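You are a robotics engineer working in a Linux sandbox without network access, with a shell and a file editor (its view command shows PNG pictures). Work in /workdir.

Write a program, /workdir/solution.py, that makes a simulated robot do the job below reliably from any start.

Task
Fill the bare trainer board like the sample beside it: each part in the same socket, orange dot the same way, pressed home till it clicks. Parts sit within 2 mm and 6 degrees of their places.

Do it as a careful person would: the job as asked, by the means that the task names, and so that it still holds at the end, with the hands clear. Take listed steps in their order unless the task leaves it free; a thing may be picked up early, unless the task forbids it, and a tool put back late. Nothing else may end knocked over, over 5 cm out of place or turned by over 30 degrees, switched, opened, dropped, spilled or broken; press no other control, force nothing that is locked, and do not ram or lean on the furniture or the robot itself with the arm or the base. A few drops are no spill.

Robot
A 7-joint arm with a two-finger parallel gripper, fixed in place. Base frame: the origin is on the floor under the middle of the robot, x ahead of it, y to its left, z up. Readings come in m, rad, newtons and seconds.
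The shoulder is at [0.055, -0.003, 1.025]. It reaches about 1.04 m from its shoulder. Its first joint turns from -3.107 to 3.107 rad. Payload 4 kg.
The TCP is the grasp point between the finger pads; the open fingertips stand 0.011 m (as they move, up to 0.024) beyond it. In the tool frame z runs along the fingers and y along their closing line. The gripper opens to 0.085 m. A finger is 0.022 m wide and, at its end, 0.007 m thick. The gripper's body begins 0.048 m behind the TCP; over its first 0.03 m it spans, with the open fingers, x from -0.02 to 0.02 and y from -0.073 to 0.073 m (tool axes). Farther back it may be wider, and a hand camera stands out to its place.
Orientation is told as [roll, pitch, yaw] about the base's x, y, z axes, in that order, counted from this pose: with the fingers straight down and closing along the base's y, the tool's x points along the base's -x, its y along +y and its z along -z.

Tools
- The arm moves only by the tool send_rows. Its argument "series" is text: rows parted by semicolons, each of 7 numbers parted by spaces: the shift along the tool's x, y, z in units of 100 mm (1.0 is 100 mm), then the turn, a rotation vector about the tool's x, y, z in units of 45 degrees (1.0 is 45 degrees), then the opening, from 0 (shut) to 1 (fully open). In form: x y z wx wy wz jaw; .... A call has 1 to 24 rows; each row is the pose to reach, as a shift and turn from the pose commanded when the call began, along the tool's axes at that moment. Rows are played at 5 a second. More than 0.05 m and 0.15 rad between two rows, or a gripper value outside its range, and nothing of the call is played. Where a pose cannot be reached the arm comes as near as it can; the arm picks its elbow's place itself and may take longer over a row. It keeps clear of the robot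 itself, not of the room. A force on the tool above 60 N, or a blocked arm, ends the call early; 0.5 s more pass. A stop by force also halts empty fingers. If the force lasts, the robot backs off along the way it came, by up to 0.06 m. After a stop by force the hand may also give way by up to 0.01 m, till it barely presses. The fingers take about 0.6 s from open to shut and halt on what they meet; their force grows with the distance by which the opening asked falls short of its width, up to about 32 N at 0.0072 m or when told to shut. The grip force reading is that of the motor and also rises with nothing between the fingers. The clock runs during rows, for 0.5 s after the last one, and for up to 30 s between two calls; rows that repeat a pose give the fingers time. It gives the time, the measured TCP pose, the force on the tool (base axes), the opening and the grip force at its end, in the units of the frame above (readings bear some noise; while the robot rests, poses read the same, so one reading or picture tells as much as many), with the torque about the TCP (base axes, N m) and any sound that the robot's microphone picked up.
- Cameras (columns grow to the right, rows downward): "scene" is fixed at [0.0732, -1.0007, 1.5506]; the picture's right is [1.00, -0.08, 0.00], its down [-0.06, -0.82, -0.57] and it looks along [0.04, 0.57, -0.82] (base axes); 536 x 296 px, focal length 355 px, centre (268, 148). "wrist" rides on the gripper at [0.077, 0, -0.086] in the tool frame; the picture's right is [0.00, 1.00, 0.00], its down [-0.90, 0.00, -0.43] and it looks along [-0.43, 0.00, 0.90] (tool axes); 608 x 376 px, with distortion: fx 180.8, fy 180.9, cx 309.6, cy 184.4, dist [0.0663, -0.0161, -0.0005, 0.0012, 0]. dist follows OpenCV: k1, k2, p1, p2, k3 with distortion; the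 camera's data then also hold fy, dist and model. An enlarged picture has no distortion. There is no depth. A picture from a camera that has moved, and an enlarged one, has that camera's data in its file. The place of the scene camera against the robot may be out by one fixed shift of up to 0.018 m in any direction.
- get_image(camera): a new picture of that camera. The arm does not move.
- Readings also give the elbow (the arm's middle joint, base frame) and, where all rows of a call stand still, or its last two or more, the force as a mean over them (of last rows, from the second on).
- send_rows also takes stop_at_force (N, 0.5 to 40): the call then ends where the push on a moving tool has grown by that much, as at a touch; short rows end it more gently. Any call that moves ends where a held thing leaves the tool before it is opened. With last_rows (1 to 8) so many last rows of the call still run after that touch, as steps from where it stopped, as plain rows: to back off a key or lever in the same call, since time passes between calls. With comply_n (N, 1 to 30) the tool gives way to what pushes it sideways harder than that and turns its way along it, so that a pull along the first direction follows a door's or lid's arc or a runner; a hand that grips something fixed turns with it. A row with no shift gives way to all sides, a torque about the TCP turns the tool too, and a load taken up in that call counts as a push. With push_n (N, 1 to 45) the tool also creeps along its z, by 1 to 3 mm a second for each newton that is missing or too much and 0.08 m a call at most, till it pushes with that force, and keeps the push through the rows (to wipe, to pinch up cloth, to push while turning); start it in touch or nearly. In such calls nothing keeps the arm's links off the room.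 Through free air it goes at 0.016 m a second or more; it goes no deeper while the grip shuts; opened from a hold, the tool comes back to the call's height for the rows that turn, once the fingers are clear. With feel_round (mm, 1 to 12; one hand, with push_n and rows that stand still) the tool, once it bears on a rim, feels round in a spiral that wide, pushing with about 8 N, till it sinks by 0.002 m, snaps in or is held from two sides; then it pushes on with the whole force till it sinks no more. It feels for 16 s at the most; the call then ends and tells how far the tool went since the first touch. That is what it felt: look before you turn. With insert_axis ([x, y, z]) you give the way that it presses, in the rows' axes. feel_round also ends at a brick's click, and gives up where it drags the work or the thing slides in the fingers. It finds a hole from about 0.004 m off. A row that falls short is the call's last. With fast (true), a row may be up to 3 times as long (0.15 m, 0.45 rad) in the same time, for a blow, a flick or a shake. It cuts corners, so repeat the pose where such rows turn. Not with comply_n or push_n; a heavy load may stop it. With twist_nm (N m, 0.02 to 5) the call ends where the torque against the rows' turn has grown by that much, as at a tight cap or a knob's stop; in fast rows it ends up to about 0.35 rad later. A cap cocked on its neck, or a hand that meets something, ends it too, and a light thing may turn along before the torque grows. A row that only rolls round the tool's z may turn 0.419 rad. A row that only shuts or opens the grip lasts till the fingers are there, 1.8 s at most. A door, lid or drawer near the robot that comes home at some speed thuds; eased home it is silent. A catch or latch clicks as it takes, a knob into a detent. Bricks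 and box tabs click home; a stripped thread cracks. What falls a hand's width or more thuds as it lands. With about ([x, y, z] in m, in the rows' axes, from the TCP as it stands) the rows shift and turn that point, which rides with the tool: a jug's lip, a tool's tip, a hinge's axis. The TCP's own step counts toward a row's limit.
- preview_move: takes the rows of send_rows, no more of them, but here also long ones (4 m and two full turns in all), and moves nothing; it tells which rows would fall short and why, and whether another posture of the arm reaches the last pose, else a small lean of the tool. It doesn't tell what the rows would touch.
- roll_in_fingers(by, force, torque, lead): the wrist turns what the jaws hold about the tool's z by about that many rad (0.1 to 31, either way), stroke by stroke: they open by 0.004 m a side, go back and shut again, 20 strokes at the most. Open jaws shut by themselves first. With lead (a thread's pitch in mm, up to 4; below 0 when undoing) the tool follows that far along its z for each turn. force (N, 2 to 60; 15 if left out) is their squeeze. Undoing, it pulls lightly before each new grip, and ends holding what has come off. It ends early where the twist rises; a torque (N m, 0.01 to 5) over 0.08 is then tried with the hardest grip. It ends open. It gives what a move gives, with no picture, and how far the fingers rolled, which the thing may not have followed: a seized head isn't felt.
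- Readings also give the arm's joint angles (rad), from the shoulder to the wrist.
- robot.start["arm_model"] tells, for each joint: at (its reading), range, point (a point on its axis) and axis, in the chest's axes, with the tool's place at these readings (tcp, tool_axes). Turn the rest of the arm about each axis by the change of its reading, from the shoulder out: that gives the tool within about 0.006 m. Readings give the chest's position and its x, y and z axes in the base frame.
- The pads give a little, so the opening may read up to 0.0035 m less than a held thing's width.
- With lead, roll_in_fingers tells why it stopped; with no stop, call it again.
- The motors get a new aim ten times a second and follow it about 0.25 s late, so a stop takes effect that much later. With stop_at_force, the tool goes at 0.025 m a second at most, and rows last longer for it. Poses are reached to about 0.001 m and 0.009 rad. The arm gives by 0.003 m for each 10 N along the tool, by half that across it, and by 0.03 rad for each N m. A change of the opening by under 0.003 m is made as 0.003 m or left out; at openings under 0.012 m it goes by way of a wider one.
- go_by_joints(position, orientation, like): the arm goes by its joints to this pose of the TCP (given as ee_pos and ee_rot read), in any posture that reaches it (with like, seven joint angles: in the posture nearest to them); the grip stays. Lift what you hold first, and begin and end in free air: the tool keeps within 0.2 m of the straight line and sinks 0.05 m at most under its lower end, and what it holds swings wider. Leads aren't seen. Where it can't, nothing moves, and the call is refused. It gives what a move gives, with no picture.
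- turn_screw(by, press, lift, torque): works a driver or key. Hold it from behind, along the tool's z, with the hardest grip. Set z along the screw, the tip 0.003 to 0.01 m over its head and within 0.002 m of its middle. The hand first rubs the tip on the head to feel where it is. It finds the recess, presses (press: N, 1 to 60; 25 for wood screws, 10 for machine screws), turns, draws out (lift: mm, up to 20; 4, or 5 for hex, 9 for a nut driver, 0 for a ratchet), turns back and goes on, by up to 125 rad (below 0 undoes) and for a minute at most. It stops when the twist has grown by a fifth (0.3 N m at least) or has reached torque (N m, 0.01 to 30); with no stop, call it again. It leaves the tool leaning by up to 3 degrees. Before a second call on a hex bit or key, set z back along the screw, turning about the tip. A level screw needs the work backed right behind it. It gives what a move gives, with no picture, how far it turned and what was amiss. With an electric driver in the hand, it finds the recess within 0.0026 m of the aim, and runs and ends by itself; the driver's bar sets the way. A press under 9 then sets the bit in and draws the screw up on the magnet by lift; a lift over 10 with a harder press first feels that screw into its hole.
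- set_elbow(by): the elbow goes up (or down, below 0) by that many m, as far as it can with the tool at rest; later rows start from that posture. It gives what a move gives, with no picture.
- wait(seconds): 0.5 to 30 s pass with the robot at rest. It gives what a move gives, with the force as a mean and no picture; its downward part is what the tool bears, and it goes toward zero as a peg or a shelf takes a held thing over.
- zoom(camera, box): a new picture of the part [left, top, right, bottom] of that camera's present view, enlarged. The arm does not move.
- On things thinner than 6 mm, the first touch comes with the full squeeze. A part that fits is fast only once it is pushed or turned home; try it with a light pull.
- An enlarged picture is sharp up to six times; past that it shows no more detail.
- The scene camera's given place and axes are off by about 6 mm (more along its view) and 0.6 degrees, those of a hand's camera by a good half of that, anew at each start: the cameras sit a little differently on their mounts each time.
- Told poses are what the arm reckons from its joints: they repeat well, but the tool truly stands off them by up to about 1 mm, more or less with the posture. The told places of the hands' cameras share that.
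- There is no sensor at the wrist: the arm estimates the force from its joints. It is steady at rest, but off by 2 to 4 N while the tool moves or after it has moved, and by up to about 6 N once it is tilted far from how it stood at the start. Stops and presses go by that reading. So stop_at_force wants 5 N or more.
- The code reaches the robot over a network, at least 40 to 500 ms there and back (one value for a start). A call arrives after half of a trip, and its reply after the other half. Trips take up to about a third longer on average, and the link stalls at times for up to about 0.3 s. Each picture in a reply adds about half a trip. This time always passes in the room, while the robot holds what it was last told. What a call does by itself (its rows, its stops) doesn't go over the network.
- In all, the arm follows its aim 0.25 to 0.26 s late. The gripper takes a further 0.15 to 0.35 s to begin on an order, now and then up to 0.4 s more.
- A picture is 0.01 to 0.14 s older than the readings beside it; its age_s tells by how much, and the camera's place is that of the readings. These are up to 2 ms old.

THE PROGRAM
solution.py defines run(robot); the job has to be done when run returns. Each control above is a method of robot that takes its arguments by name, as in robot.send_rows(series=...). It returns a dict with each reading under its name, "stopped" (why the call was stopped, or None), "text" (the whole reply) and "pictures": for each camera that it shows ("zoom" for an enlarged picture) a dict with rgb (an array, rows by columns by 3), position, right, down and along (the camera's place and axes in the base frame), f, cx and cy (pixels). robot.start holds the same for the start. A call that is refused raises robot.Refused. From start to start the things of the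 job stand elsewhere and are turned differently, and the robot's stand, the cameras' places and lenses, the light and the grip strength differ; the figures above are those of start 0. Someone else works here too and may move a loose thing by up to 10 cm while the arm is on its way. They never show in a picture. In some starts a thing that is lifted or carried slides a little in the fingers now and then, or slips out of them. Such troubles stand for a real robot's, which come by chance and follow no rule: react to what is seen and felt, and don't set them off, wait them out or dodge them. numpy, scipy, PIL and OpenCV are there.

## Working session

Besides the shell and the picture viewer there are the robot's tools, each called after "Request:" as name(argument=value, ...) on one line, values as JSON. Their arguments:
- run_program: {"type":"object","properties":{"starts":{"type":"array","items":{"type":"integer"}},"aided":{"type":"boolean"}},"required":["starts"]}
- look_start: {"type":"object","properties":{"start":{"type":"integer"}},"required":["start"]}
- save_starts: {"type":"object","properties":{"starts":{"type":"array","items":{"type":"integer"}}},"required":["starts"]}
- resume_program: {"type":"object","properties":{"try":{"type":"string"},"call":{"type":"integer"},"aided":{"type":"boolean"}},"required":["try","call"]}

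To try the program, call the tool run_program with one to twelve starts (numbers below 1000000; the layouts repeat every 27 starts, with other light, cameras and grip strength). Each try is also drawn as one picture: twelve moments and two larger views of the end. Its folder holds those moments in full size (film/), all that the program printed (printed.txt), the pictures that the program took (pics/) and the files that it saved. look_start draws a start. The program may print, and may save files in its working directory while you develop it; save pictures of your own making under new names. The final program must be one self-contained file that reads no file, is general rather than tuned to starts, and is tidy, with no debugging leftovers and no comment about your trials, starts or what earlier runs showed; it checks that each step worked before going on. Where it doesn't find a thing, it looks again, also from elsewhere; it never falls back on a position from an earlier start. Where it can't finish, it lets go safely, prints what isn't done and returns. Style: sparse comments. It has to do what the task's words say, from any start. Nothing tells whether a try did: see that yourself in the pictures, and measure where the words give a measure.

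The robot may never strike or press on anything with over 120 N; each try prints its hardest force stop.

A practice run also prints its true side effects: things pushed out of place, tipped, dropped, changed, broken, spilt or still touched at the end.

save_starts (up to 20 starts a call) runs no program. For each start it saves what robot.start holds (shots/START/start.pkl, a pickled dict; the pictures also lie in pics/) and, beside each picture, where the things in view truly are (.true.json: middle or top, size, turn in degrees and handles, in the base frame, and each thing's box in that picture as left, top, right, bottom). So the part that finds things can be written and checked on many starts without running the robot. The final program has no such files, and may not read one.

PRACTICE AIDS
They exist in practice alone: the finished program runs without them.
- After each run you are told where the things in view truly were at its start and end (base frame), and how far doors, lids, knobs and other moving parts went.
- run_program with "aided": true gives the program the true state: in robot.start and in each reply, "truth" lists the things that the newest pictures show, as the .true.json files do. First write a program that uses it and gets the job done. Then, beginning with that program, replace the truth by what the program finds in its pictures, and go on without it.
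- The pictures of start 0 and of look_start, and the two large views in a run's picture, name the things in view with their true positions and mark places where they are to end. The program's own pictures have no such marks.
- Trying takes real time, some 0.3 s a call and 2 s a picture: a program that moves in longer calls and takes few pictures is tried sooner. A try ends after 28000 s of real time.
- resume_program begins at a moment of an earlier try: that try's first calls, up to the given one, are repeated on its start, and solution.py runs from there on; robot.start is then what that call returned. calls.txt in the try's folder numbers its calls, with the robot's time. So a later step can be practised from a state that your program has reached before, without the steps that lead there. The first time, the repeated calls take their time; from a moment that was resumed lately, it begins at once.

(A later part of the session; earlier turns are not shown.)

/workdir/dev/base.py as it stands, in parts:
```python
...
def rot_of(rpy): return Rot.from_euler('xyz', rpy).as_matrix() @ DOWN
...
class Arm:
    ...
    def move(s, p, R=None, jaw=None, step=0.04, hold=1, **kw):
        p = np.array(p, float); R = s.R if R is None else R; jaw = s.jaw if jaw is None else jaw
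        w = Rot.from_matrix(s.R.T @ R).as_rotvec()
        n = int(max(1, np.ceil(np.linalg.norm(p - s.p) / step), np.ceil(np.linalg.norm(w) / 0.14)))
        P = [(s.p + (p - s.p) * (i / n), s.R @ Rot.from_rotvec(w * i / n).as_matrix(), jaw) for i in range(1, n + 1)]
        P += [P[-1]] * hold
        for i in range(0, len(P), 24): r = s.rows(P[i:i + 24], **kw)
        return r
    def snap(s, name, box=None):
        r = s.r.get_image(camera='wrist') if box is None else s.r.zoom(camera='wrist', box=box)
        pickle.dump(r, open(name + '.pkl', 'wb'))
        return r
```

Request:
run_program(starts=[0], aided=true)

```text
start 0: the program ran to its end; ended at 11 s after 14 calls; force stops 0; side effects: none; picture: runs/003_start0/film.png
truly, at the start (base frame, m): white ceramic chip middle [0.313, -0.502, 0.766], turned 159.0 degrees; purple boot chip middle [0.198, -0.569, 0.766], turned -69.0 degrees; black carrier chip middle [0.335, -0.651, 0.766], turned 54.0 degrees; battery module middle [0.259, -0.514, 0.767], turned 153.0 degrees; lamp bar middle [0.083, -0.764, 0.767], turned 175.0 degrees; clock oscillator middle [0.236, -0.697, 0.767], turned 64.0 degrees; switch block middle [0.31, -0.562, 0.767], turned 84.0 degrees; tape relay middle [0.245, -0.613, 0.767], turned -79.0 degrees; digit display middle [0.286, -0.644, 0.767], turned -7.0 degrees; digit display middle [0.214, -0.747, 0.767], turned 47.0 degrees; bare trainer board middle [0.04, -0.585, 0.771], turned 180.0 degrees; debug probe middle [0.346, -0.728, 0.764], turned 180.0 degrees
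truly, at the end (base frame, m): white ceramic chip middle [0.313, -0.502, 0.766], turned 159.0 degrees; purple boot chip middle [0.198, -0.569, 0.766], turned -69.0 degrees; black carrier chip middle [0.335, -0.651, 0.766], turned 54.0 degrees; battery module middle [0.259, -0.514, 0.767], turned 153.0 degrees; lamp bar middle [0.083, -0.764, 0.767], turned 175.0 degrees; clock oscillator middle [0.236, -0.697, 0.767], turned 64.0 degrees; switch block middle [0.31, -0.562, 0.767], turned 84.0 degrees; tape relay middle [0.245, -0.613, 0.767], turned -79.0 degrees; digit display middle [0.286, -0.644, 0.767], turned -7.0 degrees; digit display middle [0.214, -0.747, 0.767], turned 47.0 degrees; debug probe middle [0.346, -0.728, 0.764], turned 180.0 degrees; bare trainer board middle [0.04, -0.585, 0.771], turned 180.0 degrees; green debug wire middle [0.428, -0.79, 0.785]; cream debug wire middle [0.431, -0.786, 0.782]; blue debug wire middle [0.429, -0.789, 0.78]; purple debug wire middle [0.427, -0.792, 0.778]
771]}, {'name': 'black carrier chip', 'centre': [0.335, -0.651, 0.766], 'size': [0.018, 0.031, 0.012], 'yaw': 54.0, 'tilt': 0, 'foot_top_z': [0.76, 0.771]}, {'name': 'battery module', 'centre': [0.259, -0.514, 0.767], 'size': [0.018, 0.022, 0.013], 'yaw': 153.0, 'tilt': 0, 'foot_top_z': [0.76, 0.773]}, {'name': 'lamp bar', 'centre': [0.083, -0.764, 0.767], 'size': [0.012, 0.026, 0.013], 'yaw': 175.0, 'tilt': 0, 'foot_top_z': [0.76, 0.773]}, {'name': 'clock oscillator', 'centre': [0.236, -0.697, 0.767], 'size': [0.013, 0.021, 0.013], 'yaw': 64.0, 'tilt': 0, 'foot_top_z': [0.76, 0.773]}, {'name': 'switch block', 'centre': [0.31, -0.562, 0.767], 'size': [0.012, 0.022, 0.013], 'yaw': 84.0, 'tilt': 0, 'foot_top_z': [0.76, 0.773]}, {'name': 'tape relay', 'centre':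 [0.245, -0.613, 0.767], 'size': [0.012, 0.021, 0.013], 'yaw': -79.0, 'tilt': 0, 'foot_top_z': [0.76, 0.773]}, {'name': 'digit display', 'centre': [0.286, -0.644, 0.767], 'size': [0.013, 0.019, 0.013], 'yaw': -7.0, 'tilt': 0, 'foot_top_z': [0.76, 0.773]}, {'name': 'digit display', 'centre': [0.214, -0.747, 0.767], 'size': [0.013, 0.019, 0.013], 'yaw': 47.0, 'tilt': 0, 'foot_top_z': [0.76, 0.773]}, {'name': 'finished sample board', 'centre': [-0.153, -0.566, 0.776], 'size': [0.15, 0.153, 0.032], 'yaw': 175.0, 'tilt': 0, 'foot_top_z': [0.76, 0.792]}, {'name': 'dead logic chip', 'centre': [-0.11, -0.749, 0.768], 'size': [0.008, 0.019, 0.007], 'yaw': -173.0, 'tilt': 0, 'foot_top_z': [0.764, 0.771]}, {'name': 'scrap tray', 'centre': [-0.09, -0.745, 0.77], 'size': [0.07, 0.056, 0.02], 'yaw': 180.0, 'tilt': 0, 'foot_top_z': [0.76, 0.78]}, {'name': 'dead logic chip', 'centre': [-0.09, -0.747, 0.768], 'size': [0.008, 0.019, 0.007], 'yaw': -179.0, 'tilt': 0, 'foot_top_z': [0.764, 0.771]}, {'name': 'dead logic chip', 'centre': [-0.07, -0.745, 0.768], 'size': [0.008, 0.019, 0.007], 'yaw': 175.0, 'tilt': 0, 'foot_top_z': [0.764, 0.771]}, {'name': 'bare trainer board', 'centre': [0.04, -0.585, 0.771], 'size': [0.15, 0.122, 0.022], 'yaw': 180.0, 'tilt': 0, 'foot_top_z': [0.76, 0.782]}]
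time: 9.3
ee_pos: [0.2712, -0.5797, 0.8702]
ee_rot: [-0.002, 0.002, 0.003]
ft_force: [-0.7, 0.5, -0.9]
moment: [-0.07, -0.13, -0.06]
finger_gap: 0.0851
grasp_force: 0.1
joint angles: [-1.18, 0.876, 0.094, 1.068, -0.075, 1.199, -1.869]
elbow: [0.178, -0.3011, 1.2939]
joints allow a turn about the tool's z of: [1.571, -5.411]
chest position: [-0.0001, -0.0001, 1.0247]
chest axes: [[1.0, 0.0001, 0.0], [-0.0001, 1.0, 0.0], [0.0, 0.0, 1.0]]
```

```bash
cd /workdir/runs/003_start0; ls -R . | head -60; cat calls.txt; cut -c1-400 printed.txt | head -120
```

```text
.:
board.pkl
board_z.pkl
board_z2.pkl
board_z3.pkl
calls.txt
film
film.png
parts.pkl
parts_z.pkl
pics
printed.txt
sample.pkl
sample_z.pkl
sample_z2.pkl
sample_z3.pkl
solution.py

./film:
00_0s.png
01_0s.png
02_5s.png
03_5s.png
04_5s.png
05_5s.png
06_11s.png
07_11s.png
08_11s.png
09_11s.png
10_11s.png
11_11s.png

./pics:
000_scene.json
000_scene.png
000_wrist.json
000_wrist.png
002_wrist.json
002_wrist.png
003_zoom.json
003_zoom.png
004_zoom.json
004_zoom.png
005_zoom.json
005_zoom.png
008_wrist.json
008_wrist.png
009_zoom.json
009_zoom.png
010_zoom.json
010_zoom.png
011_zoom.json
011_zoom.png
013_wrist.json
013_wrist.png
014_zoom.json
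014_zoom.png
1 2.7 s send_rows
2 2.8 s get_image
3 3.1 s zoom
4 3.2 s zoom
5 3.4 s zoom
6 5.4 s send_rows
7 5.5 s get_image
8 5.7 s zoom
9 5.9 s zoom
10 6.0 s zoom
11 9.3 s send_rows
12 9.4 s get_image
13 9.6 s zoom
14 11.2 s send_rows
[{'name': 'white ceramic chip', 'centre': [0.313, -0.502, 0.766], 'size': [0.018, 0.051, 0.012], 'yaw': 159.0, 'tilt': 0, 'foot_top_z': [0.76, 0.771]}, {'name': 'purple boot chip', 'centre': [0.198, -0.569, 0.766], 'size': [0.018, 0.036, 0.012], 'yaw': -69.0, 'tilt': 0, 'foot_top_z': [0.76, 0.771]}, {'name': 'black carrier chip', 'centre': [0.335, -0.651, 0.766], 'size': [0.018, 0.031, 0.012], 'ya
time: 2.7
ee_pos: [0.0399, -0.5851, 0.8694]
ee_rot: [-0.002, 0.0, 0.003]
ft_force: [0.5, 0.7, 0.8]
moment: [-0.18, 0.01, 0.04]
finger_gap: 0.0851
grasp_force: 0.1
joint angles: [-1.56, 0.801, 0.093, 1.225, -0.073, 1.117, -1.482]
elbow: [0.058, -0.303, 1.3171]
joints allow a turn about the tool's z of: [2.094, -5.236]
chest position: [-0.0001, -0.0001, 1.0247]
chest axes: [[1.0, 0.0, 0.0], [0.0, 1.0, 0.0], [0.0, 0.0, 1.0]] ['stopped', 'text', 'time', 'ee_pos', 'ee_rot', 'ft_force', 'moment', 'finger_gap', 'grasp_force', 'joint angles', 'elbow', "joints allow a turn about the tool's z of", 'chest position', 'chest axes', 'truth', 'pictures'] []
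taken ['stopped', 'text', 'taken', 'truth', 'pictures']
1.92 times; it has an f, cx and cy of its own {'position': array([-0.0362, -0.5848,  0.9558]), 'right': array([-3.5e-03,  1.0e+00, -2.0e-04]), 'down': array([0.9028, 0.0032, 0.4299]), 'along': array([ 0.4299,  0.0013, -0.9029]), 'f': 347.8, 'cx': 314.5, 'cy': 178.4, 'age_s': 0.026, 'rgb': (378, 608, 3)}
6.03 times; it has an f, cx and cy of its own {'position': array([-0.0361, -0.5848,  0.9558]), 'right': array([-3.5e-03,  1.0e+00, -3.0e-04]), 'down': array([0.9028, 0.0032, 0.43  ]), 'along': array([ 0.43  ,  0.0012, -0.9028]), 'f': 1090.6, 'cx': 630.5, 'cy': 325.7, 'age_s': 0.043, 'rgb': (378, 608, 3)}
[{'name': 'white ceramic chip', 'centre': [0.313, -0.502, 0.766], 'size': [0.018, 0.051, 0.012], 'yaw': 159.0, 'tilt': 0, 'foot_top_z': [0.76, 0.771]}, {'name': 'purple boot chip', 'centre': [0.198, -0.569, 0.766], 'size': [0.018, 0.036, 0.012], 'yaw': -69.0, 'tilt': 0, 'foot_top_z': [0.76, 0.771]}, {'name': 'black carrier chip', 'centre': [0.335, -0.651, 0.766], 'size': [0.018, 0.031, 0.012], 'ya
time: 5.4
ee_pos: [-0.1398, -0.5846, 0.8696]
ee_rot: [-0.002, 0.0, 0.003]
ft_force: [0.0, -0.2, 0.7]
moment: [-0.1, -0.11, 0.05]
finger_gap: 0.0851
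grasp_force: 0.0
joint angles: [-1.861, 0.88, 0.094, 1.063, -0.077, 1.201, -1.19]
elbow: [-0.038, -0.3091, 1.2931]
joints allow a turn about the tool's z of: [2.094, -4.712]
chest position: [-0.0001, -0.0001, 1.0247]
chest axes: [[1.0, 0.0, 0.0], [0.0, 1.0, 0.0], [0.0, 0.0, 1.0]] ['stopped', 'text', 'time', 'ee_pos', 'ee_rot', 'ft_force', 'moment', 'finger_gap', 'grasp_force', 'joint angles', 'elbow', "joints allow a turn about the tool's z of", 'chest position', 'chest axes', 'truth', 'pictures'] []
taken ['stopped', 'text', 'taken', 'truth', 'pictures']
1.92 times; it has an f, cx and cy of its own {'position': array([-0.2161, -0.5846,  0.9557]), 'right': array([-3.7e-03,  1.0e+00, -1.0e-04]), 'down': array([0.903 , 0.0034, 0.4298]), 'along': array([ 0.4298,  0.0015, -0.903 ]), 'f': 347.8, 'cx': 314.5, 'cy': 178.4, 'age_s': 0.022, 'rgb': (378, 608, 3)}
6.03 times; it has an f, cx and cy of its own {'position': array([-0.2161, -0.5846,  0.9558]), 'right': array([-3.6e-03,  1.0e+00, -2.0e-04]), 'down': array([0.903 , 0.0033, 0.4297]), 'along': array([ 0.4297,  0.0013, -0.903 ]), 'f': 1090.6, 'cx': 630.5, 'cy': 325.7, 'age_s': 0.013, 'rgb': (378, 608, 3)}
[{'name': 'white ceramic chip', 'centre': [0.313, -0.502, 0.766], 'size': [0.018, 0.051, 0.012], 'yaw': 159.0, 'tilt': 0, 'foot_top_z': [0.76, 0.771]}, {'name': 'purple boot chip', 'centre': [0.198, -0.569, 0.766], 'size': [0.018, 0.036, 0.012], 'yaw': -69.0, 'tilt': 0, 'foot_top_z': [0.76, 0.771]}, {'name': 'black carrier chip', 'centre': [0.335, -0.651, 0.766], 'size': [0.018, 0.031, 0.012], 'ya
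time: 9.3
ee_pos: [0.2712, -0.5797, 0.8702]
ee_rot: [-0.002, 0.002, 0.003]
ft_force: [-0.7, 0.5, -0.9]
moment: [-0.07, -0.13, -0.06]
finger_gap: 0.0851
grasp_force: 0.1
joint angles: [-1.18, 0.876, 0.094, 1.068, -0.075, 1.199, -1.869]
elbow: [0.178, -0.3011, 1.2939]
joints allow a turn about the tool's z of: [1.571, -5.411]
chest position: [-0.0001, -0.0001, 1.0247]
chest axes: [[1.0, 0.0001, 0.0], [-0.0001, 1.0, 0.0], [0.0, 0.0, 1.0]]
```

```bash
cd /workdir; cat > dev/mont.py <<'EOF'
import sys, cv2, numpy as np
out, cols, scale = sys.argv[1], int(sys.argv[2]), float(sys.argv[3])
ims = [cv2.imread(f) for f in sys.argv[4:]]
ims = [cv2.resize(i, None, fx=scale, fy=scale, interpolation=cv2.INTER_CUBIC if scale>1 else cv2.INTER_AREA) for i in ims]
H = max(i.shape[0] for i in ims); W = max(i.shape[1] for i in ims)
ims = [cv2.copyMakeBorder(i, 0, H - i.shape[0]+2, 0, W - i.shape[1]+2, cv2.BORDER_CONSTANT) for i in ims]
while len(ims) % cols: ims.append(np.zeros_like(ims[0]))
cv2.imwrite(out, np.vstack([np.hstack(ims[i:i + cols]) for i in range(0, len(ims), cols)]))
EOF
P=runs/003_start0/pics; python3 dev/mont.py pics/m.png 2 1.3 $P/002_wrist.png $P/003_zoom.png $P/004_zoom.png $P/005_zoom.png;  python3 dev/mont.py pics/m2.png 2 1.3 $P/008_wrist.png $P/009_zoom.png $P/010_zoom.png $P/011_zoom.png $P/013_wrist.png $P/014_zoom.png
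```

```text
(no output)
```

View /workdir/pics/m.png

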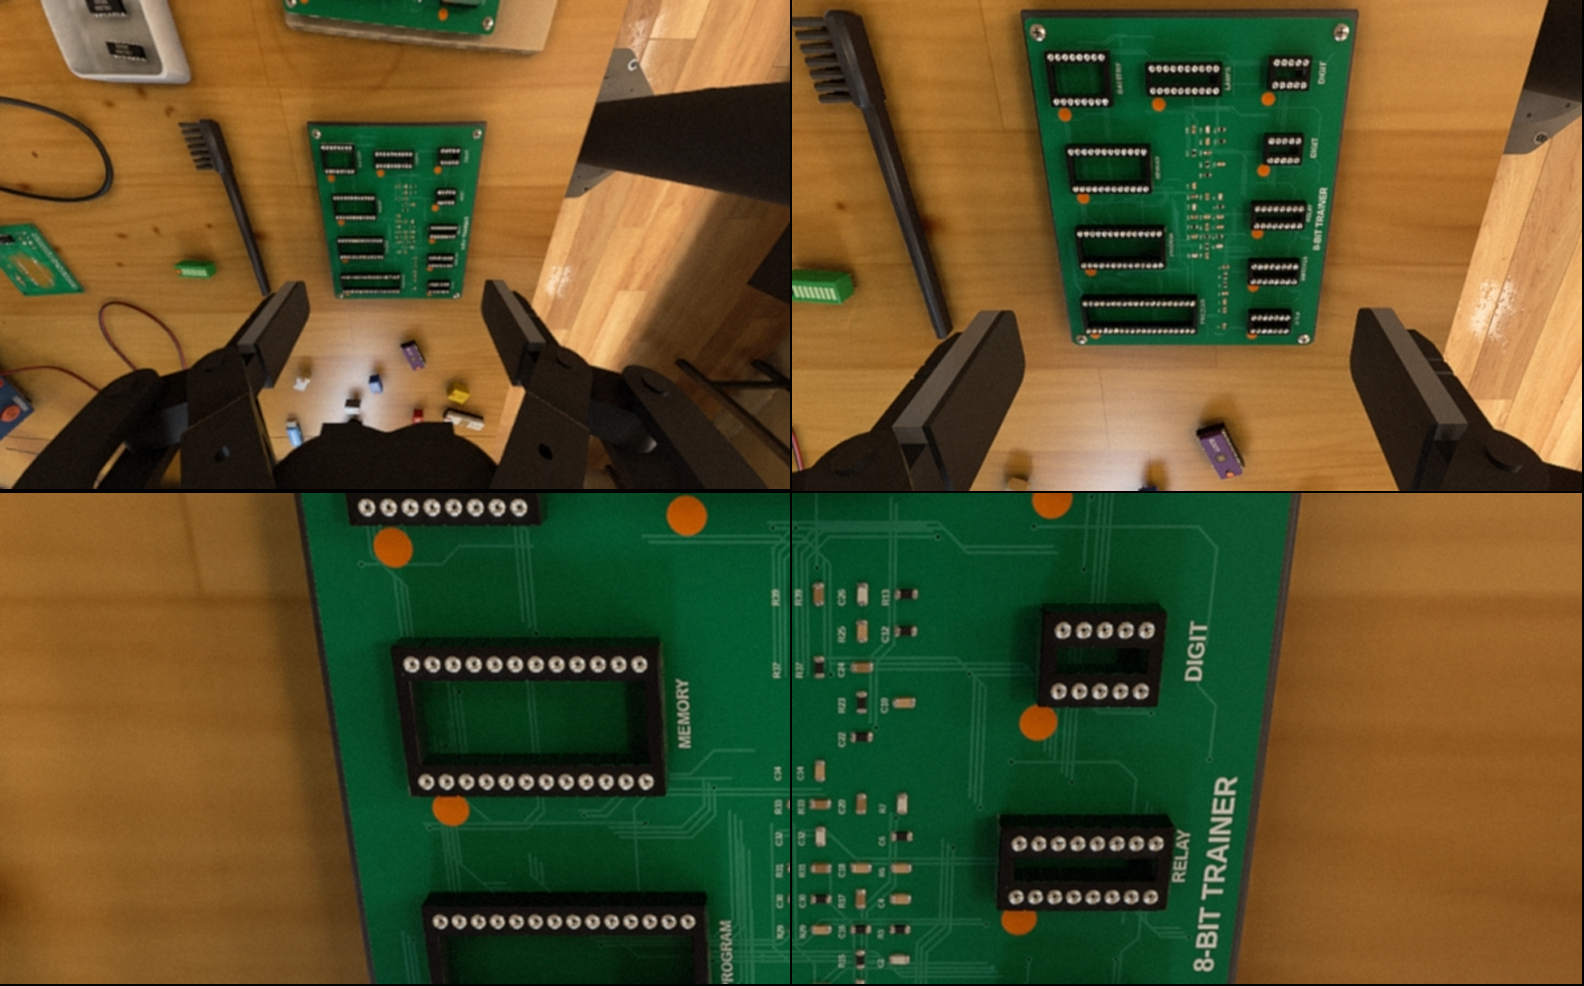

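View /workdir/pics/m2.png

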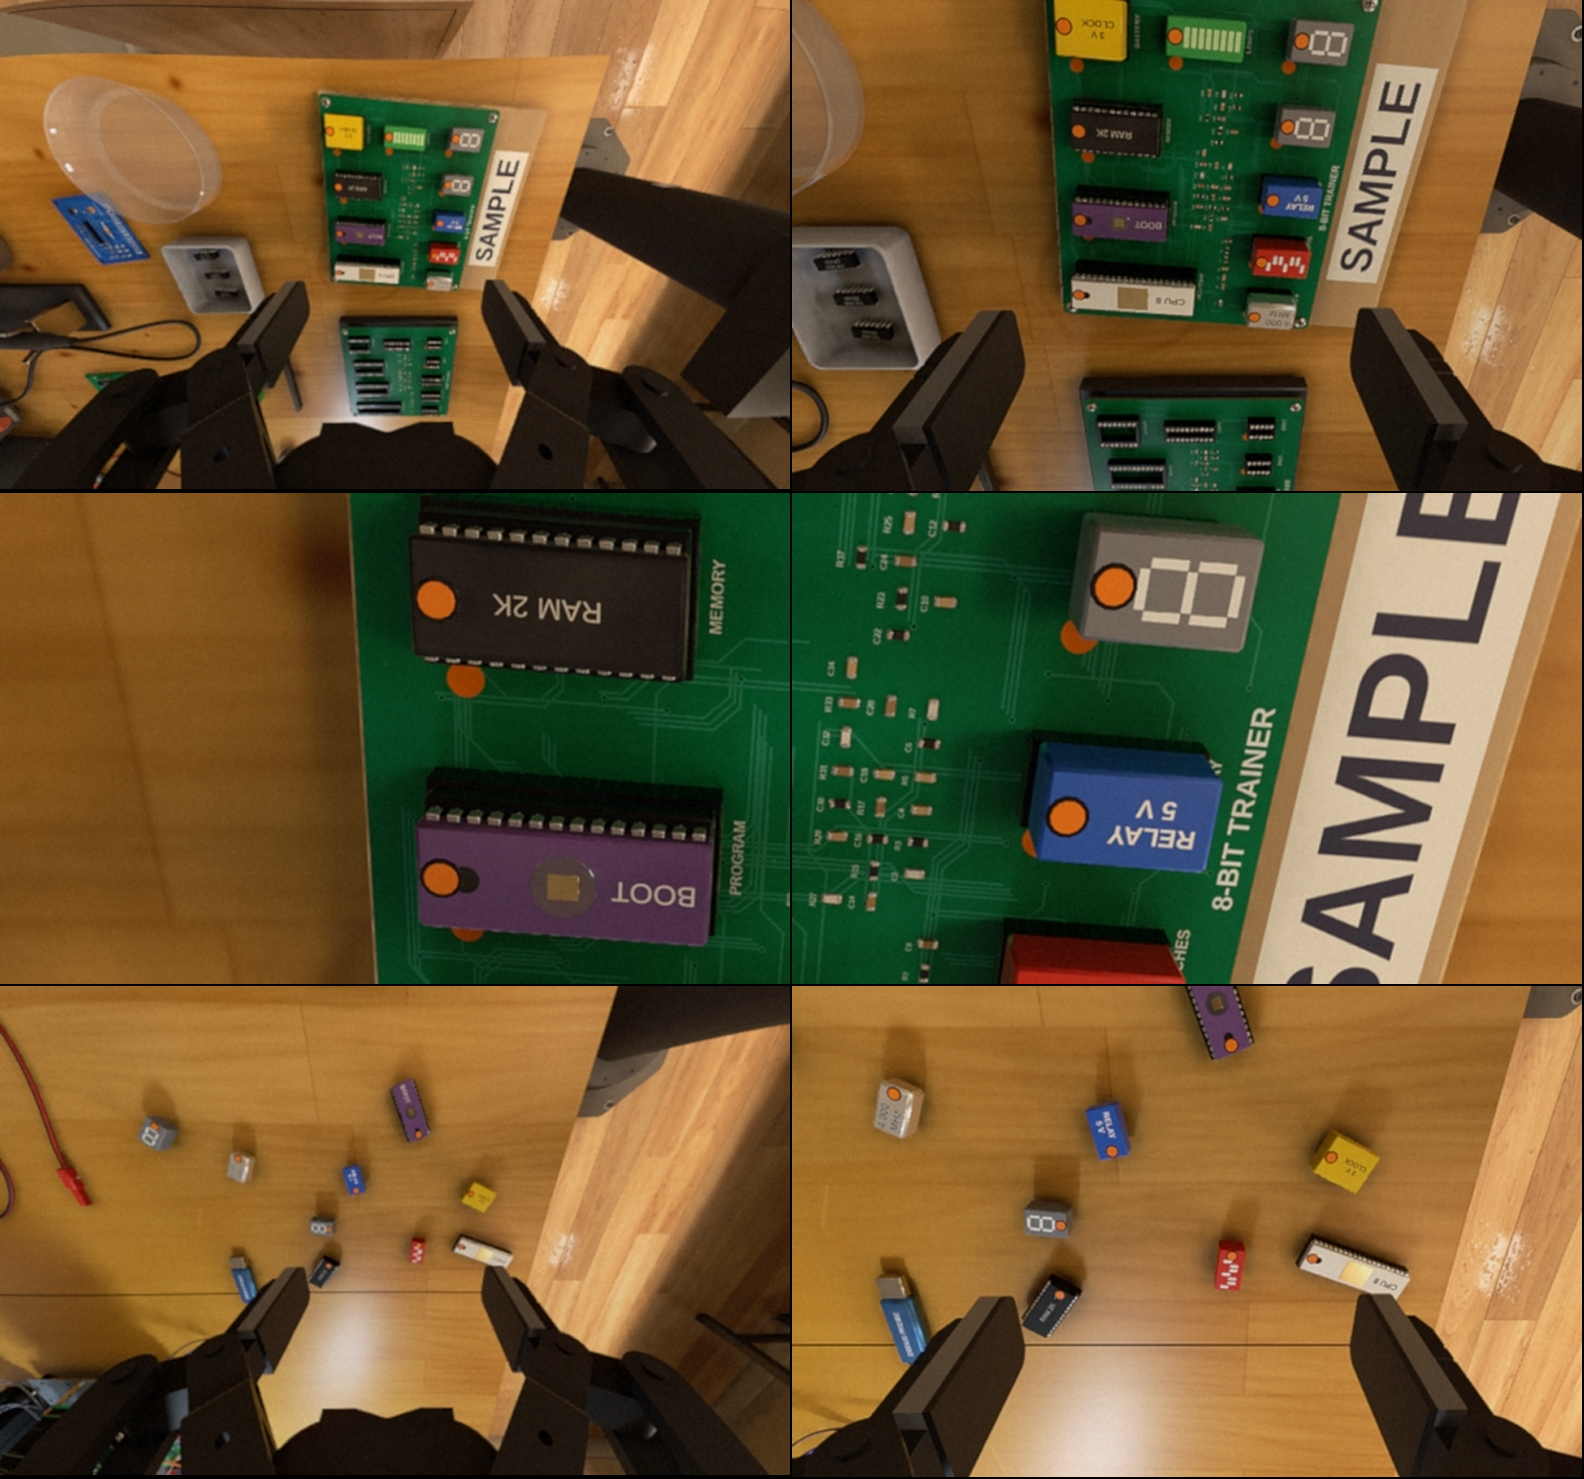

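```bash
cd /workdir; cat dev/base.py > solution.py; cat >> solution.py <<'EOF'
def run(robot):
    a = Arm(robot)
    a.move([0.04, -0.55, 1.0], rot_of([0, 0, 0]))
    r = a.snap('over')
    T = {t['name']: t for t in r['truth']}
    for name, k in [('board', 'bare trainer board'), ('sample', 'finished sample board')]:
        c = T[k]['centre']
        r = a.move([c[0] + 0.03, c[1], 0.89], rot_of([0, 0, 0]))
        r = a.snap(name + '_z', [180, 50, 430, 250])
EOF
```

```text
(no output)
```

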